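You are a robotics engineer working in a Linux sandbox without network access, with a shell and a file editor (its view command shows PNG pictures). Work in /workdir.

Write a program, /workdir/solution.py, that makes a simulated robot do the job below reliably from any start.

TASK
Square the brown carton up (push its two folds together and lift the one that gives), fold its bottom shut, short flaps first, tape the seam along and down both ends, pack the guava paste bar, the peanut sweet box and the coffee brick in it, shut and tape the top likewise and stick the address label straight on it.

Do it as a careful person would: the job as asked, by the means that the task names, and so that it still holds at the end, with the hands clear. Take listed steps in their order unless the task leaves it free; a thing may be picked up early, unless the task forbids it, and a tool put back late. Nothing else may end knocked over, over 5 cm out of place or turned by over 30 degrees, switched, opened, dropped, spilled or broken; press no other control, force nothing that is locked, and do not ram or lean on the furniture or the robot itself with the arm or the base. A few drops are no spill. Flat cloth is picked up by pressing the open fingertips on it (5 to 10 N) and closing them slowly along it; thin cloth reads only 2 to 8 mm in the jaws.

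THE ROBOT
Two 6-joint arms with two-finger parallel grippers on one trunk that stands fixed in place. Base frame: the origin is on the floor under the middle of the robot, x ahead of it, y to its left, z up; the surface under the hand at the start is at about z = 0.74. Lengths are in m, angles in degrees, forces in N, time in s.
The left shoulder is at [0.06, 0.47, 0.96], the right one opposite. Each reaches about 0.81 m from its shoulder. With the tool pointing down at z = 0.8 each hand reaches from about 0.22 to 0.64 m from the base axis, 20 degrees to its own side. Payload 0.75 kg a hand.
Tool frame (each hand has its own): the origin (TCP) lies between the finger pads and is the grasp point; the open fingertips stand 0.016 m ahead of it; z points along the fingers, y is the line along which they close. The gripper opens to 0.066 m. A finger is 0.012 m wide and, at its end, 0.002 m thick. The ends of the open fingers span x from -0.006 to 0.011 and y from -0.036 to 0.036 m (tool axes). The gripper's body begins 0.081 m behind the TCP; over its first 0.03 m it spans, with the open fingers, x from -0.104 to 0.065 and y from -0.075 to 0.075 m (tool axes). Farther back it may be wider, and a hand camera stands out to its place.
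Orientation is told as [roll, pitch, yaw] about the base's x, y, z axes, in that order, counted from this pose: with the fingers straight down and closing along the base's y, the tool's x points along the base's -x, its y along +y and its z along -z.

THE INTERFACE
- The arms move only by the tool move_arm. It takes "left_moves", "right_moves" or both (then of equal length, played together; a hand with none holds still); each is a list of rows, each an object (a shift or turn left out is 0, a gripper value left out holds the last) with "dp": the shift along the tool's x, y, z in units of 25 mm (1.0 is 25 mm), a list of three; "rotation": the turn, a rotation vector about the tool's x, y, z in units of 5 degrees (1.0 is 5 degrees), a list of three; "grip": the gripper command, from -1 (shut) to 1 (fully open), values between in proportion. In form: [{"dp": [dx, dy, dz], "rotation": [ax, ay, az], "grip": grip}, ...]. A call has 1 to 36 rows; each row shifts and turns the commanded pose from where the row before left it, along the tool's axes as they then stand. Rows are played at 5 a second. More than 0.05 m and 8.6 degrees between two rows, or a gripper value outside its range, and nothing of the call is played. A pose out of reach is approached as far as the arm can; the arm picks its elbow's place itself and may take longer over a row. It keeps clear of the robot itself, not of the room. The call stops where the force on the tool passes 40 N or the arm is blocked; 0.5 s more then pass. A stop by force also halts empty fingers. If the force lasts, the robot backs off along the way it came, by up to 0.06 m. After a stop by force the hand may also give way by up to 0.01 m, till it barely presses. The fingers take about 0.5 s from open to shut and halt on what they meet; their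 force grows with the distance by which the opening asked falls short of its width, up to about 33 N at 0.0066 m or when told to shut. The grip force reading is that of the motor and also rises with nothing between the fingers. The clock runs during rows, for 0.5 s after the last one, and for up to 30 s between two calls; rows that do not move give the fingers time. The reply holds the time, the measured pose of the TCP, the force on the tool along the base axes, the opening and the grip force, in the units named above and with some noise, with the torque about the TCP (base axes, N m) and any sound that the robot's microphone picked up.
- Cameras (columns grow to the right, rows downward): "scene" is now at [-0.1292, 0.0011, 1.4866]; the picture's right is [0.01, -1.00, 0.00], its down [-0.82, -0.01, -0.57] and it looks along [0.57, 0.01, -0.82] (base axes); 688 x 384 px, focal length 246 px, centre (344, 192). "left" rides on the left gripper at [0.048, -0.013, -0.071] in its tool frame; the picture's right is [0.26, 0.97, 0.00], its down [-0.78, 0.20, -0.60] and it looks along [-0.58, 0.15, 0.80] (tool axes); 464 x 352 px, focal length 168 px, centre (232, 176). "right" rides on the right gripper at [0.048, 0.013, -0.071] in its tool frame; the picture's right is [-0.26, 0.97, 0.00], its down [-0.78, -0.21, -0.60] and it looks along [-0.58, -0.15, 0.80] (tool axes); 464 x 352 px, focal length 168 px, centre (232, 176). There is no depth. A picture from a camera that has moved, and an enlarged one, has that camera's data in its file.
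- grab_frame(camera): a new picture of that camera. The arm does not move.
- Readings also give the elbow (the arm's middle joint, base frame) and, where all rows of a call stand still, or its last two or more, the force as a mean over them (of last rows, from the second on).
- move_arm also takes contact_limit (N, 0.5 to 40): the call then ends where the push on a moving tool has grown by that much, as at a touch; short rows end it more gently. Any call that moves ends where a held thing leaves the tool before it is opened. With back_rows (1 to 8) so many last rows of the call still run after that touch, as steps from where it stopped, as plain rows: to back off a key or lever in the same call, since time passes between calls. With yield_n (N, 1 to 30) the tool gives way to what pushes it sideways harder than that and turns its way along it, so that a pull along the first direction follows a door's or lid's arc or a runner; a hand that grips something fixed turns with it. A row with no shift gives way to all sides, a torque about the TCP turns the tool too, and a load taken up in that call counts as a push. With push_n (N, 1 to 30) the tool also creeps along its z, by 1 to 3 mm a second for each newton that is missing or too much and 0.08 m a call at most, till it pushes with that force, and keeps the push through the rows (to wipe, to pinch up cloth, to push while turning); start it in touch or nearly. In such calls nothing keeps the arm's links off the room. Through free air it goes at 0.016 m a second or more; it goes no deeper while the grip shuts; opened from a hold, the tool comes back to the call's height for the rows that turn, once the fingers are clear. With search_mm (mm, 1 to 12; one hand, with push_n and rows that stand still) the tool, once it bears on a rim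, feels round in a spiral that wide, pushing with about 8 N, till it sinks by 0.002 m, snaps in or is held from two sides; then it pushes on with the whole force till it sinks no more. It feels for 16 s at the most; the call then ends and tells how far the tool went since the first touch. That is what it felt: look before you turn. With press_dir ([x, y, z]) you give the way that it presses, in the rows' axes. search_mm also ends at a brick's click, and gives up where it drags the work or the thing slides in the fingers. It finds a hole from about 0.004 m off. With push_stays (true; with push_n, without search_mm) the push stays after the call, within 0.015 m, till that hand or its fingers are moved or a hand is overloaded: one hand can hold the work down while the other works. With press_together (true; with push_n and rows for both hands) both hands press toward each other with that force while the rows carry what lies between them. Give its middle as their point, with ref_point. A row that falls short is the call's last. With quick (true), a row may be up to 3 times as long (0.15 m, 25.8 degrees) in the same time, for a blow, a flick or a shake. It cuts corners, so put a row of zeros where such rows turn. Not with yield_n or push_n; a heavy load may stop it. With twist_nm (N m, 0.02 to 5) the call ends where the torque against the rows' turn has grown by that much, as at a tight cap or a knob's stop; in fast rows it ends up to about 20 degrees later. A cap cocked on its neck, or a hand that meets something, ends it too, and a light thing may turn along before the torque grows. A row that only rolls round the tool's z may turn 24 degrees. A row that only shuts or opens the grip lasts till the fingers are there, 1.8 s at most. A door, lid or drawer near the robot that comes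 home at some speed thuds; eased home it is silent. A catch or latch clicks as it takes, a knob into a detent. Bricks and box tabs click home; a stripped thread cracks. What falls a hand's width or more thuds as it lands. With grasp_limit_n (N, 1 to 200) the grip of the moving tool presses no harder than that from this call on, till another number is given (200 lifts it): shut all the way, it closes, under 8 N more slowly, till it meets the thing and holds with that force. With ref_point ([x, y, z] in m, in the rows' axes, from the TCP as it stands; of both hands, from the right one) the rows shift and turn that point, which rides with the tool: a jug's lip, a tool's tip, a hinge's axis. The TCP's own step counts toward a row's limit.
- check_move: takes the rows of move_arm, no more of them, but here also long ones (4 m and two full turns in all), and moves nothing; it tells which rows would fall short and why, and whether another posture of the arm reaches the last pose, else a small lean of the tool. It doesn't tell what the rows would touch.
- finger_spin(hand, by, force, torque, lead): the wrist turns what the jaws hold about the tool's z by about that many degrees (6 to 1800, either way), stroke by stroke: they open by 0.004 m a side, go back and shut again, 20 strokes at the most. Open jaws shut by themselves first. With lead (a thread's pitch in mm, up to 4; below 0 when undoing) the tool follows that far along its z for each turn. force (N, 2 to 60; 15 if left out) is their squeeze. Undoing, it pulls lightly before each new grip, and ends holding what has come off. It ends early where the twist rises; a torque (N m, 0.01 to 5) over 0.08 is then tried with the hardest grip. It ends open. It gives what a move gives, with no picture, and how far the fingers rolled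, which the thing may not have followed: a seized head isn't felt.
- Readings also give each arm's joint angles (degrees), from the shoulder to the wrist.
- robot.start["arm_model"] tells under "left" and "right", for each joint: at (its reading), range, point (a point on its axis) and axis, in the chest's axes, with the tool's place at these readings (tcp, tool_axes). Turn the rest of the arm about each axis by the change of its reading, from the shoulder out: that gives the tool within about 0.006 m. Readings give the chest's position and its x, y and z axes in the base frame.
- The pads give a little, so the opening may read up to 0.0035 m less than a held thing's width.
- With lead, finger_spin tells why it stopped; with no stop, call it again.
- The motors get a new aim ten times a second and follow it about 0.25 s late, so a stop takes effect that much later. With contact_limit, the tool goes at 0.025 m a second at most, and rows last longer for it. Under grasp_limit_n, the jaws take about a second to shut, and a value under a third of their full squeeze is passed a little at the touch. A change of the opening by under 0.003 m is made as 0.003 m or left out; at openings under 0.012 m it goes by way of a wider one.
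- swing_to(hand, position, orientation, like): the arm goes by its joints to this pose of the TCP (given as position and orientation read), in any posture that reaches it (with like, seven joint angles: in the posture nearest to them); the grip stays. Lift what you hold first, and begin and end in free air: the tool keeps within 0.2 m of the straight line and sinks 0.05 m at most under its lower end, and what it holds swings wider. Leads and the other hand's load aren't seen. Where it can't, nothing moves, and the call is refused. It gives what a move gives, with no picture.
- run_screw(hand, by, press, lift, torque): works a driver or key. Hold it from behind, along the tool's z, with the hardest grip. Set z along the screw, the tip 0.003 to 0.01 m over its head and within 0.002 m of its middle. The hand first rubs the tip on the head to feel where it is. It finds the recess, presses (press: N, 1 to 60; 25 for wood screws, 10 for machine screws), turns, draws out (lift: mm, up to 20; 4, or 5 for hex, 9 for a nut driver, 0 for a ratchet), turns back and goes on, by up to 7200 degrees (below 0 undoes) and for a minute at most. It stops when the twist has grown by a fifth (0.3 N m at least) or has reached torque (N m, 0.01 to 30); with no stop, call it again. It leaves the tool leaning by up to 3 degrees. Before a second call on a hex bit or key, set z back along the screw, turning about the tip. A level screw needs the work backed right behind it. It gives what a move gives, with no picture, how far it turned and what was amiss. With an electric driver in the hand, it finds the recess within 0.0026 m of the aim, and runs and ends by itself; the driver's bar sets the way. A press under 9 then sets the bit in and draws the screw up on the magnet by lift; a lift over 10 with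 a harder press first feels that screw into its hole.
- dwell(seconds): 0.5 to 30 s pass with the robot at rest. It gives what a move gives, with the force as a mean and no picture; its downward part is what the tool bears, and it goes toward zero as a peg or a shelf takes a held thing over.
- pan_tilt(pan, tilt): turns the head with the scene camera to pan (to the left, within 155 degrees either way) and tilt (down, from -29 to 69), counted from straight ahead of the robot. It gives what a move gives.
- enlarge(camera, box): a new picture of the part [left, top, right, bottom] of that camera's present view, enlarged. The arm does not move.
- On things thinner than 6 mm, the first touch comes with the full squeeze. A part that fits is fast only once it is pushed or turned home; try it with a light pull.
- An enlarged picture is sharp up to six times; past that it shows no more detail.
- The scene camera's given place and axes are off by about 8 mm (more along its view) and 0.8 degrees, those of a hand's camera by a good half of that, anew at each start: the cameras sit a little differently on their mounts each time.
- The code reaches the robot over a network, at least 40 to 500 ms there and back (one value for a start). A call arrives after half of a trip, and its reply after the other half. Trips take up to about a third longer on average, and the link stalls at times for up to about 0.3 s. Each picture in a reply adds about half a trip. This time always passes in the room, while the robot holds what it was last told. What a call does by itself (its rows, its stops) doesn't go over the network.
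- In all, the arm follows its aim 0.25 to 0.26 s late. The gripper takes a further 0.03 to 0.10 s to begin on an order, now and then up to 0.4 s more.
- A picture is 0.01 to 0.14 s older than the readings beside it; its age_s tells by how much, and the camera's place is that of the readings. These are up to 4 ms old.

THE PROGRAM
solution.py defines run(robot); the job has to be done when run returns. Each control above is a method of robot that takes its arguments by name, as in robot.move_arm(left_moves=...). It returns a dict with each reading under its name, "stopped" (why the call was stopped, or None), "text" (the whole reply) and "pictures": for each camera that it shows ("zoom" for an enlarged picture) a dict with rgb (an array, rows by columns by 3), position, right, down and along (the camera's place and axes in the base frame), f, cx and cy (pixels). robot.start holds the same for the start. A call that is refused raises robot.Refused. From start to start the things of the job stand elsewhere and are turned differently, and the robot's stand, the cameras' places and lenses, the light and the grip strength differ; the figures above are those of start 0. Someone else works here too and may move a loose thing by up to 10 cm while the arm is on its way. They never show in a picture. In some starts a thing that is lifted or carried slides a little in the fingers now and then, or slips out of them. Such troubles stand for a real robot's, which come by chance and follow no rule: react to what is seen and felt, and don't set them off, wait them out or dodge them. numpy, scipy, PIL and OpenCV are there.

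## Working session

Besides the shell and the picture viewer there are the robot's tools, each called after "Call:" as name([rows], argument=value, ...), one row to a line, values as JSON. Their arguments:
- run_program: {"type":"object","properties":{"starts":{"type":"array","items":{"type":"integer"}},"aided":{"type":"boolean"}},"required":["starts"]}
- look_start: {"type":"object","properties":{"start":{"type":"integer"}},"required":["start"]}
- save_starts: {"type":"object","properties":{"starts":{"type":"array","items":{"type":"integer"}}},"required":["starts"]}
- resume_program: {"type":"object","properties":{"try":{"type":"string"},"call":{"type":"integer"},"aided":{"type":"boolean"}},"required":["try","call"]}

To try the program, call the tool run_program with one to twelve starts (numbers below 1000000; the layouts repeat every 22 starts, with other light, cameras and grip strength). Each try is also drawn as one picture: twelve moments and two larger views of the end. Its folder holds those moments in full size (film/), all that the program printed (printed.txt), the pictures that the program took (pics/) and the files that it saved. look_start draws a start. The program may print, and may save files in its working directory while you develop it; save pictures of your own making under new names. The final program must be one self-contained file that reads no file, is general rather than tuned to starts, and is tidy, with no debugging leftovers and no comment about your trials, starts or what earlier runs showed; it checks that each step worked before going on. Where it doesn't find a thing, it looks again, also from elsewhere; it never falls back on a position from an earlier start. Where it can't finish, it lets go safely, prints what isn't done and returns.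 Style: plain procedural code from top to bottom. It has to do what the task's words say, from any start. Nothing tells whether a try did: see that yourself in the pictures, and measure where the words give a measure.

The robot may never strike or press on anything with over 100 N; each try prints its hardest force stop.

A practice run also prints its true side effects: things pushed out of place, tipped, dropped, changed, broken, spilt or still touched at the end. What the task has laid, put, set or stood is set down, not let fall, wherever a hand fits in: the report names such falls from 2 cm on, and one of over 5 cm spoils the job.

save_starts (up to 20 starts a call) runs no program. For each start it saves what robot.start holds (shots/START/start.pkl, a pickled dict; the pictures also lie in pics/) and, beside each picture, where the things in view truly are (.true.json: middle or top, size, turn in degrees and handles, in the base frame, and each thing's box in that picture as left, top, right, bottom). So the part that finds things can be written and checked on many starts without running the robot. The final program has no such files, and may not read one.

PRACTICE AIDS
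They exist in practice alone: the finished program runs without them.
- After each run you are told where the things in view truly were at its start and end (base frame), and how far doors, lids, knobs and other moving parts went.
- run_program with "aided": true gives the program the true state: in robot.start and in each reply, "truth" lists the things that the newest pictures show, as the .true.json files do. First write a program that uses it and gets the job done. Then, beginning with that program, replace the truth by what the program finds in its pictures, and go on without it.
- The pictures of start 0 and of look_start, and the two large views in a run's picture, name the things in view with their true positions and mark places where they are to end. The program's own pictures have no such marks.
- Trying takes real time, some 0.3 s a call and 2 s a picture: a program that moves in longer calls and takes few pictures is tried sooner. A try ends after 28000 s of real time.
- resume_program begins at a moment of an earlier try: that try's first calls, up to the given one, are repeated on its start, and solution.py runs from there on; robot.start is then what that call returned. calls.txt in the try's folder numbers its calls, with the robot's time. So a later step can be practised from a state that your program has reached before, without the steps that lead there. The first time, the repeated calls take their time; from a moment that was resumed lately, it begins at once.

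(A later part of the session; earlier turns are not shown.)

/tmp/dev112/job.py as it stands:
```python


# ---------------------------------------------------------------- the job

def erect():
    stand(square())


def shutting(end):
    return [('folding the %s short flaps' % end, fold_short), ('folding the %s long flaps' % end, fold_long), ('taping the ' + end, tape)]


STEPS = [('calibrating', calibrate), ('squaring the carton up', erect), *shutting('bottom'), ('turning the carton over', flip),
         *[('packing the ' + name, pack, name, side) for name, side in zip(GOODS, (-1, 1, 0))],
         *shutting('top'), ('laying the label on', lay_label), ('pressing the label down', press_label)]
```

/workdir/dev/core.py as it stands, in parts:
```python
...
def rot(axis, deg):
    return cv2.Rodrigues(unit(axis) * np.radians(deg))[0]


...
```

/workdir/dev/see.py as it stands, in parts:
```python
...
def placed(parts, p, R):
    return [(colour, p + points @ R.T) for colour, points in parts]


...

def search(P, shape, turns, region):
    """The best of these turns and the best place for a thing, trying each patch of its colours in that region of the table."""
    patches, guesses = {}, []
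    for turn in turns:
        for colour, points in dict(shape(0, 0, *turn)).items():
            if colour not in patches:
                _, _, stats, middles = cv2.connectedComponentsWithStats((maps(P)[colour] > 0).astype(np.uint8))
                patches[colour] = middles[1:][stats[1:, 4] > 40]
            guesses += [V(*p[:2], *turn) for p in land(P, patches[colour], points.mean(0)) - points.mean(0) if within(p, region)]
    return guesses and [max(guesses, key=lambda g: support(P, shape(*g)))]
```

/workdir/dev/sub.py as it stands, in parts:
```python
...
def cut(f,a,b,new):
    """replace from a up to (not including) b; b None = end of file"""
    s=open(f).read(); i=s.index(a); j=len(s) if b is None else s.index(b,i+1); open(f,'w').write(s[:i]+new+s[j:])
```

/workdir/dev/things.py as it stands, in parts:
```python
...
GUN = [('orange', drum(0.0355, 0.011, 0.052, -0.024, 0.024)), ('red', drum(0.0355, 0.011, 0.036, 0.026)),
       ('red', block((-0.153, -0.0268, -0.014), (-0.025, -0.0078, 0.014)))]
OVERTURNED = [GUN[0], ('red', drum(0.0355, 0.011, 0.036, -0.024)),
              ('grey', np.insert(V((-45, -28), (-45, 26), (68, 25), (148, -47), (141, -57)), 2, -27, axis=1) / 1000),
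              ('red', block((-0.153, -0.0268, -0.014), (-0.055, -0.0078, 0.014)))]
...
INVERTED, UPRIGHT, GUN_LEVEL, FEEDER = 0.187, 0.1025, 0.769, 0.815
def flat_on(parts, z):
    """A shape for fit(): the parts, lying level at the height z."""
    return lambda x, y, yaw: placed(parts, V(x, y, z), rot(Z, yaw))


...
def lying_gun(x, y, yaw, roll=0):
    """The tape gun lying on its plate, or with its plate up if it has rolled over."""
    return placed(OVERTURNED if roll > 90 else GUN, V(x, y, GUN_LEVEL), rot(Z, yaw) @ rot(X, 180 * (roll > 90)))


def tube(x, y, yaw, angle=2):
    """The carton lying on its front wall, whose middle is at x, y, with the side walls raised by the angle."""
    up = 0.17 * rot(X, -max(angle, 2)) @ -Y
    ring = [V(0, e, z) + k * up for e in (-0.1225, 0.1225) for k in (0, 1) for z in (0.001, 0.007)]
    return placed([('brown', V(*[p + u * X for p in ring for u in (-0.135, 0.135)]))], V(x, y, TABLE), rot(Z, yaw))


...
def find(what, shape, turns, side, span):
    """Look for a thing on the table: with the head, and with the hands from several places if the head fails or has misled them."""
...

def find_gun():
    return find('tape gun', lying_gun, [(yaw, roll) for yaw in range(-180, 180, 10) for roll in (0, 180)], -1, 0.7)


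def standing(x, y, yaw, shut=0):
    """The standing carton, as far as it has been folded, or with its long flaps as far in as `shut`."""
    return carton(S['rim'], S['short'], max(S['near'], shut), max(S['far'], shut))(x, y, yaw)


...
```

```bash
cd /workdir/dev; cat core.py job.py
```

```text
import re
from contextlib import suppress
import numpy as np
import cv2
from scipy.optimize import least_squares, minimize
from scipy.spatial.transform import Rotation as Rot

X, Y, Z = np.eye(3)
DOWN = np.diag([-1.0, 1.0, -1.0])
HANDS = ('left', 'right')
SIDE = {'left': 1, 'right': -1}
SHOULDER = {'left': np.array([0.06, 0.47, 0.96]), 'right': np.array([0.06, -0.47, 0.96])}
TABLE = 0.74
TIP = 0.0155
STIFFNESS = np.array([78.0, 750.0, 700.0, 33.0, 110.0, 8.0])
SENSE = {'left': np.array([-1, 1, 1, -1, 1, -1]), 'right': np.ones(6)}
PARK = (-10, -15, 100, 0, 80, 0)
S = {}


class Trouble(Exception):
    """A step could not be done."""


# ---------------------------------------------------------------- geometry

def V(*a):
    return np.array(a, float)


def unit(v):
    return np.asarray(v, float) / np.linalg.norm(v)


def rot(axis, deg):
    return cv2.Rodrigues(unit(axis) * np.radians(deg))[0]


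def turned(v):
    return cv2.Rodrigues(np.radians(v))[0]


def rotvec(R):
    return Rot.from_matrix(R).as_rotvec(degrees=True)


def wrap(a, period=360.0):
    return (a + period / 2) % period - period / 2


def heading(v):
    return np.degrees(np.arctan2(v[1], v[0]))


def along(deg):
    return V(np.cos(np.radians(deg)), np.sin(np.radians(deg)), 0)


def frame(z, y):
    """Tool axes with the fingers along z, closing as nearly as may be along y."""
    z = unit(z)
    y = unit(y - z * (z @ y))
    return np.stack([np.cross(y, z), y, z], 1)


def aim(azimuth, tilt, roll=0.0):
    """Tool axes with the fingers tilted from straight down toward the azimuth."""
    return rot(Z, azimuth) @ rot(Y, -tilt) @ DOWN @ rot(Z, roll)


def tip(p, R):
    """The pose that puts the middle of the fingertips at p."""
    return p - TIP * R[:, 2], R


def poke(p, azimuth, tilt):
    return tip(p, aim(azimuth, tilt))


def between(a, b, t):
    return a[0] + (b[0] - a[0]) * t, a[1] @ turned(rotvec(a[1].T @ b[1]) * t)


def forward(h, q):
    """Pose of the TCP at the joint angles q."""
    R, p = rot(Z, q[0]) @ rot(Y, q[1]), SHOULDER[h]
    p = p + R @ V(0.06, 0, 0.3)
    R = R @ rot(Y, q[2])
    p = p + 0.3 * R[:, 2]
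    R = R @ rot(Z, q[3]) @ rot(Y, q[4]) @ rot(Z, q[5])
    return p + 0.2 * R[:, 2], R


def joints(h, pose, near=np.zeros(6)):
    """Joint angles for a pose, with the wrist in the posture nearest to `near`."""
    p, R = pose
    w = p - 0.2 * R[:, 2] - SHOULDER[h]
    d = np.clip(np.linalg.norm(w), 0.05, 0.6055)
    lift = np.degrees(np.arctan2(np.hypot(w[0], w[1]), w[2]))
    upper = lift - np.degrees(np.arccos((0.0036 + d * d) / (0.61188 * d)))
    lower = lift + np.degrees(np.arccos((d * d - 0.0036) / (0.6 * d)))
    M = (rot(Z, heading(w)) @ rot(Y, lower)).T @ R
    bend, a = np.degrees(np.arccos(np.clip(M[2, 2], -1, 1))), heading(M[:, 2])
    if abs(wrap(a - near[3])) > 90:
        a, bend = a + 180, -bend
    a = near[3] + wrap(a - near[3])
    roll = heading(((rot(Z, a) @ rot(Y, bend)).T @ M)[:, 0])
    return V(heading(w), upper - 11.31, lower - upper + 11.31, a, bend, near[5] + wrap(roll - near[5]))


def margin(h, pose, near=np.zeros(6)):
    """Degrees that the tightest joint has to spare at a pose."""
    q = joints(h, pose, near)
    return min(103 + SIDE[h] * q[0], 68 - q[1], q[2] - 24, 165 - q[2], 172 - abs(q[3]), 123 - q[4], q[4] + 100, 172 - abs(q[5]))


# ---------------------------------------------------------------- arms

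def take(reply):
    if 'left_position' in reply:
        S['r'] = reply
    note(reply)
    return reply


def wait(seconds):
    take(S['robot'].dwell(seconds=seconds))


def told(h):
    """The hand's pose as the motors tell it."""
    r = S['r']
    return V(*r[h + '_position']), Rot.from_euler('xyz', r[h + '_orientation'], degrees=True).as_matrix() @ DOWN


def read_joints(h):
    return joints(h, told(h), np.delete(S['r'][h + '_joint angles'], 2) * SENSE[h]) + S['offset'][h]


def now(h):
    return forward(h, read_joints(h))


def width(h):
    return S['r'][h + '_gripper_width']


def holds(h, least=0.001, most=0.064):
    return least < width(h) < most and S['r'][h + '_grip_force'] > 5


def torques(h, q, push, point=TIP * Z):
    """Joint torques with which a point that rides with the tool pushes with the given force."""
    R, p, axes, points = np.eye(3), SHOULDER[h], [], []
    for axis, angle, link in zip((Z, Y, Y, Z, Y, Z), q, (0 * Z, V(0.06, 0, 0.3), 0.3 * Z, 0 * Z, 0.2 * Z, point)):
        axes.append(R @ axis)
        points.append(p)
        R = R @ rot(axis, angle)
        p = p + R @ link
    return np.cross(axes, p - np.array(points)) @ push


def give(h, d):
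    """How far the fingertips yield along d for each newton."""
    return np.sum(torques(h, S['q'][h], d) ** 2 / STIFFNESS)


def lead(h, q):
    """What the command has to lie beyond the joint angles q, for sag, friction and the push asked."""
    upper, hand = 0.306 * np.sin(np.radians(q[1] + 11.3)), 0.7 * torques(h, q, -Z)
    hand[1] = 0.15 * forward(h, q)[1][:, 2] @ along(q[0])
    drag = V(0.15, 0.52 + 1.6 * max(upper, 0), 0.52, 0.22, 0.27, 0.25)
    sag = V(0, -0.45 - 3.3 * upper - 1.9 * hand[1], -0.4, -1.6 * hand[3], -0.15 * np.cos(np.radians(q[3])) - 1.6 * hand[4], 0)
    effort = torques(h, q, S['push'][h], S['point'][h]) + torques(h, q, *S['load'][h])
    return drag * S['slip'][h] + sag + S['bias'][h] + np.degrees(effort / STIFFNESS) - S['offset'][h]


def bear(h, weight=0.0, middle=0 * Z, point=TIP * Z):
    """Note what the hand carries, and with which point of that it will push; both in the tool's axes."""
    S['load'][h], S['point'][h] = (weight * Z, middle), point


def adopt(h):
    """Take the place where the hand is for the place where it should be."""
    S['goal'][h], S['q'][h] = now(h), read_joints(h)


def settle(h, push):
    """Start afresh from the readings, knowing only with what force the hand pushes."""
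    adopt(h)
    S['push'][h] = push
    S['cmd'][h] = forward(h, S['q'][h] + lead(h, S['q'][h]))[0], S['cmd'][h][1]


def begin(robot):
    S.update(robot=robot, goal={}, q={}, cmd={}, slip={}, bias={}, push={}, point={}, load={}, whole={}, taken={}, drifted=set(HANDS))
    S.update(offset={h: np.zeros(6) for h in HANDS}, mount={c: np.zeros(6) for c in HANDS + ('scene',)})
    take(robot.start)
    for h in HANDS:
        S['slip'][h], S['bias'][h], S['push'][h] = np.zeros(6), np.zeros(6), np.zeros(3)
        bear(h)
        adopt(h)
        S['cmd'][h] = forward(h, S['q'][h] + lead(h, S['q'][h]))


def commands(paths, push):
    """For each row, the pose to send to each hand, so that it passes its path with the push asked."""
    count = len(next(iter(paths.values())))
    steps = {h: (f - S['push'][h]) / count for h, f in push.items()}
    sent = [{h: S['cmd'][h] for h in paths}]
    for k in range(count):
        row, last = {}, sent[-1]
        for h, path in paths.items():
            q = joints(h, path[k], S['q'][h])
            check_reach(h, path[k], q)
            S['push'][h] = S['push'][h] + steps.get(h, 0)
            S['slip'][h] = np.clip(S['slip'][h] + (q - S['q'][h]) / 0.2, -1, 1)
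            S['q'][h], S['goal'][h], row[h] = q, path[k], forward(h, q + lead(h, q))
        n = 1 + int(max(max(np.linalg.norm(row[h][0] - last[h][0]) / 0.048,
                            np.linalg.norm(rotvec(last[h][1].T @ row[h][1])) / 8.4) for h in paths))
        sent += [{h: between(last[h], row[h], (i + 1) / n) for h in paths} for i in range(n)]
    return sent


def play(paths, grips, push=None, **options):
    """Play poses at five a second, easing over to the push asked."""
    everything = commands(paths, push or {})
    for first in range(0, len(everything) - 1, 36):
        sent, rows = everything[first:first + 37], {}
        for h in paths:
            rows[h + '_moves'] = [{'dp': (a[h][1].T @ (b[h][0] - a[h][0]) / 0.025).tolist(),
                                   'rotation': (rotvec(a[h][1].T @ b[h][1]) / 5).tolist(),
                                   **({'grip': float(grips[h])} if h in grips else {})} for a, b in zip(sent, sent[1:])]
        reply = take(S['robot'].move_arm(**rows, **options))
        S['cmd'].update(sent[-1])
        if first + 37 >= len(everything):
            S['q'].update({h: joints(h, S['goal'][h], read_joints(h)) for h in paths if abs(read_joints(h) - S['q'][h])[3] > 90})
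        why = reply['stopped'] or next((key for key in reply if 'out of reach' in key), None)
        if why or 'push_n' in options:
            S['drifted'] |= set(paths)
        if why:
            said(why)
            row = re.search(r'row (\d+)', why)
            for h in paths:
                adopt(h)
                S['push'][h] = np.zeros(3)
                if not reply['stopped']:
                    S['cmd'][h] = forward(h, S['q'][h] + lead(h, S['q'][h]))
                elif row and "row's line" in why:
                    k = min(int(row.group(1)), len(sent) - 1)
                    (a, _), (b, R) = sent[k - 1][h], sent[k][h]
                    S['cmd'][h] = a + (b - a) * ((told(h)[0] - a) @ (b - a)) / ((b - a) @ (b - a) + 1e-9), R
                else:
                    S['cmd'][h] = told(h)
            raise Trouble('a move was cut short (%s)' % why.split(';')[0])


def move(left=None, right=None, speed=0.18, turn=35, grips=None, hold=0, **options):
    """Move one or both hands in straight lines through a pose or a list of poses."""
    ways = {h: w if isinstance(w, list) else [w] for h, w in zip(HANDS, (left, right)) if w is not None}
    paths, last = {h: [] for h in ways}, dict(S['goal'])
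    for k in range(max(len(w) for w in ways.values())):
        goal = {h: w[min(k, len(w) - 1)] for h, w in ways.items()}
        n = max(max(np.linalg.norm(goal[h][0] - last[h][0]) / speed,
                    np.linalg.norm(rotvec(last[h][1].T @ goal[h][1])) / turn) for h in ways)
        n = max(1, int(np.ceil(5 * n - 1e-6)))
        for h in ways:
            paths[h] += [between(last[h], goal[h], (i + 1) / n) for i in range(n)]
        last.update(goal)
    play({h: paths[h] + [last[h]] * hold for h in ways}, grips or {}, **options)


def glide(goal, pace=1.0):
    """Move the arms evenly to these joint angles."""
    rows = 1 + int(max(np.abs((q - S['q'][h]) / (6, 6, 7, 9, 9, 12)).max() for h, q in goal.items()) / pace)
    play({h: [forward(h, S['q'][h] + (q - S['q'][h]) * (k + 1) / rows) for k in range(rows)] for h, q in goal.items()}, {})


def swing(h, pose, near=np.zeros(6)):
    """Go to a pose by the joints, into the wrist posture nearest to `near`."""
    def reaches(q):
        slip = np.clip((q - S['q'][h]) / 0.2, -1, 1)
        S['slip'][h], S['bias'][h], S['push'][h] = slip, np.zeros(6), np.zeros(3)
        p, R = forward(h, q + lead(h, q))
        with suppress(S['robot'].Refused):
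            reply = take(S['robot'].swing_to(hand=h, position=p.tolist(), like=np.insert(q * SENSE[h], 2, 0).tolist(),
                                             orientation=Rot.from_matrix(R @ DOWN).as_euler('xyz', degrees=True).tolist()))
            S['goal'][h], S['q'][h], S['cmd'][h] = forward(h, q), q, (p, R)
            S['drifted'].discard(h)
            require(not reply['stopped'], 'the %s arm met something' % h)
            return True
        said('swing refused %s %s' % (S['q'][h].round(), q.round()))
    goal = joints(h, pose, near)
    if not reaches(goal):
        for q in ((goal + S['q'][h]) / 2 + V(0, -8, -5, 0, 0, 0), goal):
            if not reaches(q):
                glide({h: q})


def park(*hands):
    """Take the hands up and aside, out of the scene camera's way."""
    for h in hands:
        swing(h, forward(h, PARK * SENSE[h]))


def back(pose, d):
    return pose[0] - d * pose[1][:, 2], pose[1]


def withdraw():
    """Draw the hands back and up from wherever they are, as far as the arms allow, and park them."""
    for h in HANDS:
        if not holds(h):
            bear(h)
        if np.abs(S['q'][h] - PARK * SENSE[h]).max() > 3:
            for way in (-0.06 * S['goal'][h][1][:, 2], 0.08 * Z + 0.04 * unit(SHOULDER[h] - S['goal'][h][0])):
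                if S['goal'][h][0][2] < 1.04:
                    with suppress(Trouble):
                        shift(h, way, push=0 * Z)
            park(h)


def put_back(h, hanging=0):
    """Set what the hand holds down where it was taken; in an arc if its far end (1) or near end (-1) hangs down."""
    def arc(a):
        return p + 0.1 * np.sin(a) * Z - 0.08 * hanging * (1 - np.cos(a)) * R[:, 0] * (1, 1, 0), R
    (p, R), posture = S['taken'].pop(h)
    withdraw()
    swing(h, (arc(1.3)[0] + 0.07 * Z, R), posture)
    go(h, arc(1.3), speed=0.05)
    learn(h)
    go(h, [arc(a) for a in (1, 0.7, 0.35, 0)], speed=0.04, hold=1); sh('put',h)
    bear(h)
    grip(h, min(width(h) / 0.033 - 0.3, 1))
    go(h, back((p, R), 0.07), speed=0.06)
    withdraw()


def attempt(step, *args):
    """Do a step, beginning it again if it goes wrong."""
    for _ in range(5):
        try:
            return step(*args)
        except Trouble as trouble:
            failed(step, trouble)
            withdraw()
    return step(*args)


def go(h, way, grip=None, push=None, **options):
    move(**{h: way}, grips=None if grip is None else {h: grip}, push=None if push is None else {h: push}, **options)


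def shift(h, d, **options):
    go(h, (S['goal'][h][0] + d, S['goal'][h][1]), **options)


def grip(h, value, **options):
    play({h: [S['goal'][h]]}, {h: value}, **options)


def press(h, newtons):
    """Lean on what is under the fingertips, and go on leaning."""
    go(h, S['goal'][h], push_n=newtons, press_dir=list(S['goal'][h][1].T @ -Z), push_stays=True, hold=8)
    settle(h, -newtons * Z)


def learn(*hands):
    """In free air: learn by how much the joints miss their aim, and allow for it from now on."""
    for h in hands:
        p, R = now(h)
        if h in S['drifted']:
            S['drifted'].discard(h)
            S['cmd'][h], p = (S['cmd'][h][0] - lag(h), S['cmd'][h][1]), S['goal'][h][0]
        miss = S['q'][h] - joints(h, (p, R), S['q'][h])
        if abs(S['q'][h][4]) < 15:
            miss[5], miss[3] = miss[5] + miss[3], 0
        S['bias'][h] = np.clip(S['bias'][h] + miss, -5, 5)


def arrive(*hands, within=0.003):
    """In free air: make good what the hands still miss of their aim."""
    for _ in range(3):
        if max(np.linalg.norm(lag(h)) for h in hands) < within:
            return
        learn(*hands)
        move(**{h: S['goal'][h] for h in hands}, hold=1)


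def require(condition, complaint):
    if not condition:
        raise Trouble(complaint)


def lag(h):
    """From where the hand is to where it should be."""
    return S['goal'][h][0] - now(h)[0]


# ---------------------------------------------------------------- the job

def shutting(end):
    return [('folding the %s short flaps' % end, fold_short), ('folding the %s long flaps' % end, fold_long), ('taping the ' + end, tape)]


STEPS = [('calibrating', calibrate), ('squaring the carton up', square), ('standing it on end', stand),
         *shutting('bottom'), ('turning the carton over', flip),
         *[('packing the ' + name, pack, name, side) for name, side in zip(GOODS, (-1, 1, 0))],
         *shutting('top'), ('laying the label on', lay_label), ('pressing the label down', press_label)]


def let_go():
    """Put back whatever the hands still hold, and take them out of the way."""
    for needed, action, *args in ((holds_ware(), put_back, 'left'), ('right' in S['taken'], put_back, 'right'),
                                  (holds_gun(), lay_gun), (True, withdraw)):
        if needed:
            with suppress(Trouble, S['robot'].Refused):
                action(*args)


def run(robot):
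    begin(robot)
    for k, (_, step, *args) in enumerate(STEPS):
        try:
            attempt(step, *args)
        except (Trouble, robot.Refused) as trouble:
            let_go()
            print('Stopped, because %s. Not done: %s.' % (trouble, ', '.join(name for name, *_ in STEPS[k:])))
            return
    print('The carton is packed, taped and labelled.')
```

```bash
cd /workdir/dev; cat dbg.py x13.py; cat cam.py; diff old/f161/see.py see.py; diff old/f161/things.py things.py; sed -n 1,40p k92.py
```

```text
import json
np.set_printoptions(precision=4, suppress=True, linewidth=200)
T = {}
HEARD=[]
def heard():
    h=','.join(HEARD); HEARD.clear(); return h and 'HEARD '+h
def note(r):
    S['calls'] = S.get('calls', -1) + 1
    if r.get('heard'): HEARD.append(r['heard'])
    for t in r.get('truth', []): T[t['name'].replace('brown carton ', '')] = dict(t, at=S['r']['clock'])
DRY=False
def expect(f):
    if not f(): raise SystemExit('expect')
def said(why):
    if 'reach' in why: print([(k,v) for k,v in S['r'].items() if 'reach' in k])
    print('  stop:', re.sub(r'stopped in |the force on the tool |; the commanded.*| by as much as was asked|\(the readings.*?\)', '', why))
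def check_reach(h, pose, q):
    if margin(h, pose, q) < -3 and S.get('warned') != S['r']['clock']: print('  !reach', h, pose[0], q.round()); S['warned'] = S['r']['clock']
def tell(*a): print('  ',*[np.round(x,3) if isinstance(x,(np.ndarray,tuple)) else x for x in a])
def snap(name, p=(0.42, 0.0, 0.85), span=0.8, cam='scene'):
    if DRY: return
    if cam not in S['whole']: picture(cam)
    P = picture(cam) if (span is None or cam!='scene' and span==0.8) else close_up(V(*p), span, cam)
    keep(name, P); return P
def preset(k):
    """calibration of start 4 or 5, for resumed experiments"""
    o,m=CAL[k]
    for h in HANDS: S['offset'][h]=V(*o[h]); adopt(h)
    for c in m: S['mount'][c]=V(*m[c])
    for c in m: picture(c)
CAL={4: ({'left': [0.9154, -0.2947, 0.1355, -1.8893, 1.3519, -1.3371], 'right': [-1.4699, -0.3031, -0.0953, 4.6031, 1.4582, 2.4503]}, {'left': [-0.0002, 0.0022, 0.0013, 0.2342, 0.349, -0.196], 'right': [0.0002, 0.0013, -0.0007, 0.2928, 0.0021, -0.0226], 'scene': [-0.0048, 0.0002, 0.019, 0.4811, -0.6196, -0.0441]}), 5: ({'left': [1.4463, -0.2844, 0.251, -2.6118, 0.3499, 1.3432], 'right': [-1.1647, 0.1252, -0.3412, 4.1278, -0.6461, -2.4669]}, {'left': [-0.0045, -0.0026, -0.007, 0.1322, -0.0987, 0.0588], 'right': [0.0012, -0.0038, -0.0025, 0.2167, -0.1618, -0.024], 'scene': [0.0064, -0.0045, -0.0021, 0.257, -0.6133, -0.7371]})}
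def plain(v):
    if isinstance(v, dict): return {k: plain(x) for k, x in v.items()}
    if isinstance(v, (list, tuple)): return [plain(x) for x in v]
    return v.tolist() if isinstance(v, (np.ndarray, np.generic)) else v
def keep(name, P, **extra):
    if DRY: return
    S['n'] = S.get('n', 0) + 1
    cv2.imwrite('s%02d_%s.png' % (S['n'], name), P['rgb'][..., ::-1])
    json.dump(plain({k: v for k, v in P.items() if k not in ('rgb','maps')} | {'truth': T, 'extra': extra, 'cal': [S['offset'],S['mount']], 'r': {k: v for k, v in S['r'].items() if k.startswith(('left', 'right', 'clock'))}}), open('s%02d_%s.json' % (S['n'], name), 'w'))
def sh(tag, *hs, a=False):
    t = ' '.join('|%s %s lag %s F%s' % (h[0], ' '.join('%.0f' % (1000*x) for x in now(h)[0]), ','.join('%.0f' % (1000*x) for x in lag(h)), ','.join('%.0f' % x for x in force(h))) + (' w%.1f' % (1000*width(h)) if 0.001 < width(h) < 0.064 else '') for h in hs)
    print('%s %.0fs %s %s %s' % (tag, S['r']['clock'], t, angles() if a else '', heard()))
def angles():
    if not T: return ''
    return ' '.join('%s=%.0f' % (''.join(w[0] for w in k.split()), t['now']) for k, t in sorted(T.items(), key=lambda kv: kv[0].split()[::-1]) if 'now' in t and t['at'] == S['r']['clock'] and abs(t['now']) > 2.5 and abs(t['now']-90) > 1.1 and k not in ('back wall','right wall')) + ''.join(' %s%s %s' % (k[:2], [round(1000*x) for x in T[k].get('top', T[k].get('centre'))], T[k].get('yaw','')) for k in ([k for k in ('inside','brown carton','back wall') if k in T and T[k]['at'] == S['r']['clock']][:1]))

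import builtins, traceback
def print(*a):
    """details go to log.txt; only say() reaches the reply"""
    if DRY: return builtins.print(*a)
    with open('log.txt', 'a') as f: builtins.print(*a, file=f)
def say(*a):
    print(*a)
    if not DRY: builtins.print(*a)
def seen(P, shape, guess, x, camera, visible, coloured, spilt, trust=0):
    parts = shape(*x); name = parts[-1][0].replace(' ','') + str(len(parts)); im = P['rgb'].copy()
    print('   %s %s %s %s moved %s vis %.2f col %.2f spilt %.2f' % ('seen stays' if trust else 'seen', name, camera, np.round(x * (1000, 1000, 1, 1)[:len(x)]).astype(int), np.round((x - guess) * (1000, 1000, 1, 1)[:len(x)]).astype(int), visible, coloured, spilt))
    if coloured < 0.9 or visible < 0.5 or trust and camera in HANDS:
        keep(('poor_' if coloured < 0.9 or visible < 0.5 else 'stays_') + name, P, guess=guess, x=x, outline=[[c, p] for c, p in parts])
def where(e):
    return ' '.join('%s:%d' % (f.name, f.lineno) for f in traceback.extract_tb(e.__traceback__) if f.name not in ('attempt', 'play', 'move', 'go', 'require', 'run', 'main', 'do_steps'))
def failed(step, trouble):
    say('TROUBLE #%d %.0fs %s | %s' % (S['calls'], S['r']['clock'], str(trouble)[:150], where(trouble))); sh('at', *HANDS); snap('trouble')
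    S['troubles'] = S.get('troubles', 0) + 1
    if S['troubles'] >= GIVE_UP and 'moved while' not in str(trouble): raise SystemExit('trouble')
GIVE_UP = 12
def calibrated(sightings):
    print('sightings', len(sightings), 'CAL', plain([{k: v.round(4) for k, v in S[n].items()} for n in ('offset', 'mount')]))
def fitted(pictures, parts):
    if DRY: return
    for P in pictures:
        im=P['rgb'].copy()
        for m in paint(P, parts).values(): cv2.drawContours(im, cv2.findContours(m, cv2.RETR_LIST, cv2.CHAIN_APPROX_NONE)[0], -1, (0, 255, 0), 1)
        keep('fit', {**P, 'rgb': im})
def rolled(w, m, yaw, rim, h=None):
    if DRY: return
    B = np.stack([along(yaw + 90), along(yaw), Z], 1); p, R = now('right'); f = lambda v: ','.join('%.0f' % x for x in v)
    print('   roll %.0f,%.0f,%.0f at %s F %s w%.1f %s' % (1000 * w[0], 1000 * w[1], w[2], f(1000 * (p + R @ S['gun'][0] - m - (rim + 0.002) * Z) @ B), f(force('right') @ B), 1000 * width('right'), heard()))
def do_steps(first, last=99):
    for k, (what, step, *args) in list(enumerate(STEPS))[first:last + 1]:
        print('STEP %d #%d %.0fs %s %s' % (k, S['calls'], S['r']['clock'], what, plain([S[k] for k in ('carton','rim','short','near','far','gun place') if k in S]))); S['step'] = k
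        attempt(step, *args)
    say('ALL DONE %.0fs' % S['r']['clock'])
def recall(run):
    """calibration from an earlier run's log, for resumed experiments"""
    CAL['x'] = eval(run); preset('x')
def run(robot):
    begin(robot)
    try: main(robot)
    except BaseException as e:
        say('ABORT step', S.get('step'), repr(e), '' if isinstance(e, SystemExit) else where(e))
def gun_truth():
    for cam in ('scene','right','left'):
        take(S['robot'].grab_frame(camera=cam)); t=T.get('red tape gun')
        if t and t['at']==S['r']['clock']: break
    else: print('  gun unseen')
    c=V(*t['centre'])
    if t['tilt']<2: return c, rot(Z,t['yaw'])
    G0=now('right')[1]@S['gun'][1]
    def res(v):
        G=Rot.from_rotvec(v).as_matrix()@G0
        return np.r_[(G@V(-0.0954,-0.0173,0)-(V(*t['handles'][0])-c))/0.001,(np.degrees(np.arccos(G[2,2]))-t['tilt'])/0.5,(np.degrees(v)@G0[:,0])/0.3]
    return c, Rot.from_rotvec(least_squares(res,np.zeros(3)).x).as_matrix()@G0
def box_now():
    t=T['brown carton']; ts=[T[k] for k in ('left wall','right wall','back wall') if k in T]
    if T['left wall']['at']==T.get('right wall',{'at':0})['at']>t['at']:
        a=[T[k] for k in ('left wall','right wall')]; m=(V(*a[0]['centre'])+V(*a[1]['centre']))/2; return V(m[0],m[1],TABLE), wrap(heading(V(*a[0]['centre'])-m)-90-45,180)+45
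    o=max(ts,key=lambda v:v['at']); yaw=wrap(t['yaw']+90-45,180)+45; c=V(*t['centre']); n=along(yaw)*np.sign((V(*o['centre'])-c)@along(yaw))
    return V(*(c+0.0867*n)[:2],TABLE), yaw
def gs(w,m,yaw,rim,h0=None):
    r0=S['r']; gs1(w,m,yaw,rim); S['r']={**S['r'],'heard':r0.get('heard','')}
def gs1(w,m,yaw,rim):
    """true roller in the box's axes; twist of the gun in the grip about its own handle, pivot and roller axes"""
    h=heard(); c,G=gun_truth(); mt,yt=box_now(); B=np.stack([along(yaw+90),along(yaw),Z],1); p,R=now('right'); f=lambda v:','.join('%.0f'%x for x in v)
    r=(c+G@ROLLER-mt-(rim+0.002)*Z)@np.stack([along(yt+90),along(yt),Z],1)
    print('   roll %.0f,%.0f,%.0f fk %s true %s psi%.0f axis %s twist %s F %s w%.1f box %s %s'%(1000*w[0],1000*w[1],w[2],f(1000*(p+R@S['gun'][0]-m-(rim+0.002)*Z)@B),f(1000*r),np.degrees(np.arctan2(-G[:,0]@B[:,0],-G[2,0])),f(np.degrees(V(G[:,2]@along(yt+90),G[2,2]))),f(rotvec(S['gun'][1].T@R.T@G)),f(force('right')@B),1000*width('right'),f([*(1000*(mt-m)@B)[:2],yt-yaw]),h))
def views(tag,m,yaw,rim):
    if DRY: return
    c,G=gun_truth(); box=box_now(); p,R=now('right'); ex=dict(gun=[c,G],box=box,seen=[m,yaw],hand=[p,R],held=S['gun'],rim=rim)
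    keep(tag+'_scene',close_up(m+(rim+0.04)*Z-0.06*along(yaw+90),0.5),**ex)
    for h in HANDS: keep(tag+'_'+h,picture(h),**ex)
def force(h): return V(*S['r'][h + '_force'])
def sighted(m, yaw, rim):
    if DRY or not T: return
    c,G=gun_truth(); box=box_now(); P=close_up(roller()+0.03*along(yaw+90),0.25)
    keep('roller',P,gun=[c,G],box=box,seen=[m,yaw],fk=roller(),rim=rim); gs((0.06,0.012,0),m,yaw,rim)
def main(robot):
    recall("[{'left': [1.5302, -0.3332, 0.0857, -2.6406, 1.562, -1.4524], 'right': [0.6719, -0.1554, -0.0307, -0.2979, -1.4808, -0.2363]}, {'left': [0.0044, -0.0008, -0.0108, 0.2889, -0.203, -0.2572], 'right': [-0.0029, 0.0006, -0.0045, -0.0939, -0.0487, 0.1427], 'scene': [-0.0039, -0.002, 0.0092, 0.2597, -0.2013, -0.555]}]")
    S.update(carton=TAPING, rim=INVERTED, short=90, near=52, far=52); S['gun place']=V(0.427,-0.281,2)
    fetch_gun(); say('end', find_gun()); snap('end')


# ---------------------------------------------------------------- cameras

def posed(P, offset, mount):
    """The picture with its camera's true place and axes, given the joints' offsets and the cameras' seats on their mounts."""
    camera, q, eye, C = P['told']
    eye, C = eye + C @ mount[camera][:3], C @ turned(mount[camera][3:])
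    if camera in HANDS:
        (p, R), (true_p, true_R) = forward(camera, q), forward(camera, q + offset[camera])
        eye, C = true_p + true_R @ R.T @ (eye - p), true_R @ R.T @ C
    return {**P, 'eye': eye, 'C': C}


def view(P, camera):
    q = read_joints(camera) - S['offset'][camera] if camera in HANDS else None
    return posed({'rgb': np.ascontiguousarray(P['rgb']), 'f': P['f'], 'middle': V(P['cx'], P['cy']) - 0.5,
                  'told': (camera, q, V(*P['position']), np.stack([P['right'], P['down'], P['along']], 1))}, S['offset'], S['mount'])


def project(P, points):
    d = (points - P['eye']) @ P['C']
    return P['middle'] + P['f'] * d[..., :2] / np.maximum(d[..., 2:], 0.01)


def rays(P, pixels):
    return np.insert((pixels - P['middle']) / P['f'], 2, 1, axis=-1) @ P['C'].T


def land(P, pixels, point, normal=Z):
    """Where the rays through some pixels meet a plane."""
    d = rays(P, pixels)
    return P['eye'] + d * ((point - P['eye']) @ normal / (d @ normal))[..., None]


def sample(P, values, points):
    """The values that a map of the picture has along rows of points."""
    return cv2.remap(values, project(P, points).astype('f'), None, cv2.INTER_LINEAR)


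def picture(camera):
    P = view(take(S['robot'].grab_frame(camera=camera))['pictures'][camera], camera)
    S['whole'][camera] = P, now(camera) if camera in HANDS else None
    return P


def close_up(point, span, camera='scene'):
    """An enlarged picture of what lies round a point, about `span` metres wide."""
    P, pose = S['whole'][camera]
    if camera in HANDS:
        p, R = now(camera)
        point = pose[0] + pose[1] @ R.T @ (point - p)
    size = V(*P['rgb'].shape[1::-1])
    half = size / 2 * min(1, P['f'] * span / np.linalg.norm(point - P['eye']) / size[0])
    c = np.clip(project(P, point), half, size - half)
    return view(take(S['robot'].enlarge(camera=camera, box=[*map(float, c - half), *map(float, c + half)]))['pictures']['zoom'], camera)
11c11
<              'not blue': ~blue & (sat > 0.15)}
---
>              'not blue': ~blue & (sat > 0.15), 'grey': sat < 0.2}
79,82c79,80
<     """The best of these turns and the best place for a thing, trying each patch of its colour in that region of the table."""
<     colour = shape(0, 0, *turns[0])[-1][0]
<     _, _, stats, patches = cv2.connectedComponentsWithStats((maps(P)[colour] > 0).astype(np.uint8))
<     guesses = []
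---
>     """The best of these turns and the best place for a thing, trying each patch of its colours in that region of the table."""
>     patches, guesses = {}, []
84,85c82,86
<         middle = shape(0, 0, *turn)[-1][1].mean(0)
<         guesses += [V(*(p - middle)[:2], *turn) for p in land(P, patches[1:][stats[1:, 4] > 40], middle) if within(p, region)]
---
>         for colour, points in dict(shape(0, 0, *turn)).items():
>             if colour not in patches:
>                 _, _, stats, middles = cv2.connectedComponentsWithStats((maps(P)[colour] > 0).astype(np.uint8))
>                 patches[colour] = middles[1:][stats[1:, 4] > 40]
>             guesses += [V(*p[:2], *turn) for p in land(P, patches[colour], points.mean(0)) - points.mean(0) if within(p, region)]
8a9,11
> OVERTURNED = [GUN[0], ('red', drum(0.0355, 0.011, 0.036, -0.024)),
>               ('grey', np.insert(V((-45, -28), (-45, 26), (68, 25), (148, -47), (141, -57)), 2, -27, axis=1) / 1000),
>               ('red', block((-0.153, -0.0268, -0.014), (-0.055, -0.0078, 0.014)))]
23a27,31
> def lying_gun(x, y, yaw, roll=0):
>     """The tape gun lying on its plate, or with its plate up if it has rolled over."""
>     return placed(OVERTURNED if roll > 90 else GUN, V(x, y, GUN_LEVEL), rot(Z, yaw) @ rot(X, 180 * (roll > 90)))
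> 
> 
78c86
<     return find('tape gun', flat_on(GUN, GUN_LEVEL), range(-180, 180, 10), -1, 0.7)
---
>     return find('tape gun', lying_gun, [(yaw, roll) for yaw in range(-180, 180, 10) for roll in (0, 180)], -1, 0.7)
"""offline test of the calibration on recorded runs: k92.py variant runs..."""
import sys,glob,json,pickle,os,time; sys.path.insert(0,'/workdir/dev/old/f161')
import solution as so
from solution import *
cv2.setNumThreads(1)
def load(f,camera,q):
    j=json.load(open(f[:-4]+'.json')); j['rgb']=cv2.imread(f)[...,::-1]
    return posed({'rgb':np.ascontiguousarray(j['rgb']),'f':j['f'],'middle':V(j['cx'],j['cy'])-0.5,'told':(camera,q,V(*j['position']),np.stack([j['right'],j['down'],j['along']],1))},{h:np.zeros(6) for h in HANDS},{c:np.zeros(6) for c in HANDS+('scene',)})
def shots(d):
    fs=sorted(glob.glob(d+'/pics/*_zoom.png'),key=lambda f:int(os.path.basename(f).split('_')[0]))[:15]
    return load(fs[0],'scene',None),[load(f,HANDS[k%2],VIEWS[k//2]*SENSE[HANDS[k%2]]) for k,f in enumerate(fs[1:])]
def work():
    out=[]
    for h in HANDS:
        for p,R in (poke(V(.42,SIDE[h]*.12,.76),-SIDE[h]*50,20),poke(V(.45,SIDE[h]*.05,.93),-SIDE[h]*80,50),poke(V(.45,SIDE[h]*.35,.78),0,20)):
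            q=joints(h,(p,R)); out.append(forward(h,q+S['offset'][h])[0]-p)
    return V(*out)
if __name__=='__main__':
    variant=sys.argv[1]
    if variant!='old': exec(open(variant+'.py').read(),so.__dict__)
    res={}
    for d in sorted(sum([glob.glob('../runs/%s*'%r) for r in sys.argv[2:]],[])):
        A,Bs=shots(d); t=time.time(); s=[(A,B,*p) for B in Bs for p in [so.same_print(A,B)] if p]
        miss=so.adjust(s) if s else 9
        res[os.path.basename(d)]=dict(n=len(s),pts=[len(x[2]) for x in s],miss=miss,work=work(),t=time.time()-t)
    pickle.dump(res,open('/tmp/cal_%s_%s.pkl'%(variant,sys.argv[2]),'wb'))
```

```bash
cd /workdir/dev; cat sub.py; ls ../runs | tail -20; cat ../runs/166*/log.txt | cut -c1-200 | head -70; sed -n 1,200p turn.py | grep -n "def carry" -A45
```

```text
def sub(f,a,b,n=1):
    s=open(f).read(); assert s.count(a)>=1,(f,a); open(f,'w').write(s.replace(a,b) if n==0 else s.replace(a,b,n))
def cut(f,a,b,new):
    """replace from a up to (not including) b; b None = end of file"""
    s=open(f).read(); i=s.index(a); j=len(s) if b is None else s.index(b,i+1); open(f,'w').write(s[:i]+new+s[j:])
161_start5001
161_start5002
161_start5003
161_start5004
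161_start5005
161_start5006
161_start5007
161_start5008
161_start5009
161_start5010
161_start5011
161_start5012
162_start5005
163_start5011
164_start3009
164_start5002
164_start5007
164_start5011
165_start5005
166_start5005
   seen brown5 scene [404  25  76] moved [-6 65 13] vis 0.94 col 0.99 spilt 0.03
   seen red3 scene [414 -53  -7  18] moved [ 74 -21   3  18] vis 0.57 col 0.31 spilt 0.12
   seen red3 scene [406 -53  -8 -40] moved [ 69 -14   2 -40] vis 0.55 col 0.33 spilt 0.13
   seen red3 right [459 -55  -2  -9] moved [ 54 -17 -12  -9] vis 0.45 col 0.20 spilt 0.02
   seen red4 right [738  22 214 160] moved [ 43  32  54 -20] vis 0.69 col 0.85 spilt 0.44
   seen red4 right [730  15 215 175] moved [-8 -7  1 15] vis 0.68 col 0.88 spilt 0.45
   seen red4 right [ 371 -102  -17  187] moved [-13   9   3   7] vis 0.69 col 0.88 spilt 0.02
   seen red4 right [ 370 -102  -17  189] moved [0 0 0 1] vis 0.80 col 0.86 spilt 0.02
fetch [  0.3704  -0.1021 -17.2547 188.6313]
   seen brown5 scene [404  25  76] moved [0 0 0] vis 0.94 col 0.99 spilt 0.03
   seen stays brown5 scene [404  24  76] moved [-1  0  0] vis 0.94 col 0.99 spilt 0.03
carried 414s |l 389 184 829 lag 1,1,1 F-5,2,-0 |r 504 -64 833 lag 1,-1,0 F13,7,-4  
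   seen brown5 scene [451  52  63] moved [ 1 -8  5] vis 0.94 col 0.99 spilt 0.05
   seen red4 scene [ 370 -102  -19  167] moved [ 32  -8   1 -13] vis 0.98 col 0.94 spilt 0.02
   seen red4 scene [ 371 -103  -19  171] moved [0 0 0 3] vis 0.98 col 0.94 spilt 0.03
aside [  0.3708  -0.1026 -18.7873 170.6981]
hold (0, 0) [ 0.2532 -0.0446  0.769 ] [ 66.  39.  90.   0.  51. -96.]
   seen stays red4 right [ 373 -105  -19  171] moved [ 2 -2  0  0] vis 0.99 col 1.00 spilt 0.00
stays [  0.373   -0.1048 -18.5571 170.6976]
gripped 437s |r 254 -49 768 lag 1,2,1 F0,0,4 w21.7  
hanging 443s |r 249 -63 1086 lag -1,1,3 F-5,-10,-10 w21.7  
turned 448s |r 491 -301 1087 lag -1,3,2 F-3,-1,-4 w21.7  
tilted 452s |r 530 -300 1060 lag 0,2,9 F10,5,-4 w21.7  
low1 456s |r 430 -299 1021 lag 0,1,-2 F6,4,1 w21.7  
low2 460s |r 351 -300 954 lag -1,2,-5 F2,2,2 w21.7  
low3 464s |r 293 -298 782 lag -3,0,-1 F-4,-2,2 w22.0  
down 467s |r 293 -297 780 lag -3,-1,1 F-4,-2,5 w21.7  
   seen red3 scene [ 413 -283   -2   10] moved [ 2 -2 -2 10] vis 0.99 col 0.95 spilt 0.02
   seen red3 scene [ 413 -283   -2   14] moved [0 0 0 4] vis 0.99 col 0.95 spilt 0.02
   seen red3 scene [ 413 -283   -2   10] moved [ 2 -3 -2 10] vis 0.99 col 0.95 spilt 0.02
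   seen red3 scene [ 413 -283   -2   18] moved [0 0 0 8] vis 0.99 col 0.95 spilt 0.03
end [ 0.413  -0.2831 -1.576  18.2931]
66:def carry(goal):
67-    """Slide and turn the standing carton to the goal, unless it is there. Returns its middle and turn."""
68-    def spare(diagonal):
69-        return min(margin(h, pose) for d in (0, 0.1) for h, pose in drawn_back(cage(start, diagonal, 0.01), d).items())
70-    for _ in range(5):
71-        if stands_at(goal):
72-            return carton_place()
73-        start = S['carton']
74-        diagonal = 1 if spare(1) > min(spare(-1), -3) else -1
75-        end = goal + np.clip(goal[2] - start[2], -5, 0) * Z if diagonal > 0 else V(0.405, 0, 6)
76-        for h, pose in drawn_back(cage(start, diagonal, 0.01), 0.1).items():
77-            swing(h, pose)
78-        move(**drawn_back(cage(start, diagonal, 0.01), 0.06), grips=both(1))
79-        carton_stays()
80-        move(**cage(start, diagonal, 0.01), speed=0.05)
81-        learn(*HANDS)
82-        move(**{h: [cage(x, diagonal, 0.004)[h] for x in np.linspace(start, end, 7)] for h in HANDS}, speed=0.06, hold=1)
83-        S['carton'] = end
84-        arrive(*HANDS); sh('carried',*HANDS,a=True)
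85-        move(**drawn_back(cage(end, diagonal, 0.01), 0.04))
86-        withdraw()
87-    raise Trouble('the carton does not go where it should')
88-
89-
90-def flip():
91-    """Turn the taped carton over about its diagonal, with open jaws wedged on two opposite corners."""
92-    def hands(middle, height, diagonal, turn, slant, out=0.0):
93-        poses = {}
94-        for h, roll in (('left', turn - 18), ('right', 180 - turn)):
95-            R = aim(diagonal + 90 * (1 + SIDE[h]), 90, roll) @ rot(Y, slant * np.sign(np.cos(np.radians(roll))))
96-            poses[h] = tip(middle + height * Z + SIDE[h] * (0.1226 + out) * along(diagonal), R)
97-        return poses
98-    def carried(*way, **options):
99-        move(**{h: [hands(*w)[h] for w in way] for h in HANDS}, push={h: -8.5 * SIDE[h] * along(way[-1][2]) for h in HANDS}, **options); sh('flip',*HANDS,a=True)
100-        require(abs((lag('left') - lag('right')) @ along(way[-1][2])) < 0.04, 'the carton is not between the hands')
101-    m, yaw = carry(TAPING)
102-    ready = hands(m, 0.105, yaw + 60, 0, 38, 0.012)
103-    for h, near in (('left', np.zeros(6)), ('right', V(0, 0, 0, 55, 0, 60))):
104-        swing(h, back(ready[h], 0.13), near)
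105-    move(**drawn_back(ready, 0.05), grips=both(1), speed=0.1)
106-    carton_stays()
107-    move(**ready, speed=0.04)
108-    learn(*HANDS)
109-    move(**hands(m, 0.105, yaw + 60, 0, 38, 0.003), speed=0.03)
110-    carried((m, 0.105, yaw + 60, 0, 38), hold=8); snap('caged')
111-    carried((m, 0.14, yaw + 60, 0, 34), speed=0.04)
```

```bash
cd /workdir/dev; cp see.py /tmp/see166.py; cp tape.py /tmp/tape166.py; cp things.py /tmp/things166.py
python3 - <<'E'
from sub import *
import shutil
old=open('old/f161/see.py').read()
cut('see.py','def search(',None,old[old.index('def search('):])
cut('things.py','def lying_gun(','def tube(','''def lying_gun(roll=0):
    """The tape gun lying on its plate, or with its plate up if it has rolled by 180."""
    return flat_on(placed(OVERTURNED if roll else GUN, 0 * Z, rot(X, roll)), GUN_LEVEL)


''')
cut('things.py','def find_gun(','def standing(','''def find_gun(roll=0):
    return find('tape gun', lying_gun(roll), range(-180, 180, 10), -1, 0.7)


''')
E
grep -n "lying_gun\|find_gun" *.py | grep -v "^k[0-9]\|^e[0-9]\|^x[0-9]"; diff old/f161/sq.py sq.py; ls ../runs/166*/pics | head -50; ls ../runs/166*/
```

```text
sq.py:80:    others = outline(lying_gun(*find_gun()) + [part for name in GOODS for part in ware(name)(*find_ware(name))])
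tape.py:66:    x = find_gun()
tape.py:73:    x = stays(lying_gun, x, 0.6, 'right')
tape.py:113:    x = find_gun()
tape.py:128:    (m, yaw), x = find_carton(), find_gun(); say('fetch', x)
tape.py:134:        x = find_gun(); say('aside', x)
tape.py:141:    x = stays(lying_gun, x, 0.6, 'right'); say('stays', x)
tape.py:162:    require(near_its_place(find_gun(), 0.2, 40), 'the tape gun does not lie right way up')
things.py:27:def lying_gun(roll=0):
things.py:85:def find_gun(roll=0):
things.py:86:    return find('tape gun', lying_gun(roll), range(-180, 180, 10), -1, 0.7)
80c80
<     others = outline(flat_on(GUN, 0)(*find_gun()) + [part for name in GOODS for part in ware(name)(*find_ware(name))])
---
>     others = outline(lying_gun(*find_gun()) + [part for name in GOODS for part in ware(name)(*find_ware(name))])
254_left.json
254_left.png
255_right.json
255_right.png
256_scene.json
256_scene.png
257_zoom.json
257_zoom.png
258_scene.json
258_scene.png
259_zoom.json
259_zoom.png
260_scene.json
260_scene.png
261_zoom.json
261_zoom.png
264_right.json
264_right.png
265_zoom.json
265_zoom.png
269_right.json
269_right.png
270_zoom.json
270_zoom.png
271_zoom.json
271_zoom.png
275_right.json
275_right.png
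276_zoom.json
276_zoom.png
277_zoom.json
277_zoom.png
278_zoom.json
278_zoom.png
283_zoom.json
283_zoom.png
295_zoom.json
295_zoom.png
296_scene.json
296_scene.png
297_zoom.json
297_zoom.png
298_zoom.json
298_zoom.png
301_zoom.json
301_zoom.png
304_zoom.json
304_zoom.png
306_zoom.json
306_zoom.png
calls.txt
film
film.png
log.txt
pics
printed.txt
s01_poor_red3.json
s01_poor_red3.png
s02_poor_red3.json
s02_poor_red3.png
s03_poor_red3.json
s03_poor_red3.png
s04_poor_red4.json
s04_poor_red4.png
s05_poor_red4.json
s05_poor_red4.png
s06_poor_red4.json
s06_poor_red4.png
s07_poor_red4.json
s07_poor_red4.png
s08_stays_red4.json
s08_stays_red4.png
s09_gripped.json
s09_gripped.png
s10_hanging.json
s10_hanging.png
s11_turned.json
s11_turned.png
s12_tilted.json
s12_tilted.png
s13_low1.json
s13_low1.png
s14_low2.json
s14_low2.png
s15_low3.json
s15_low3.png
s16_end.json
s16_end.png
solution.py
```

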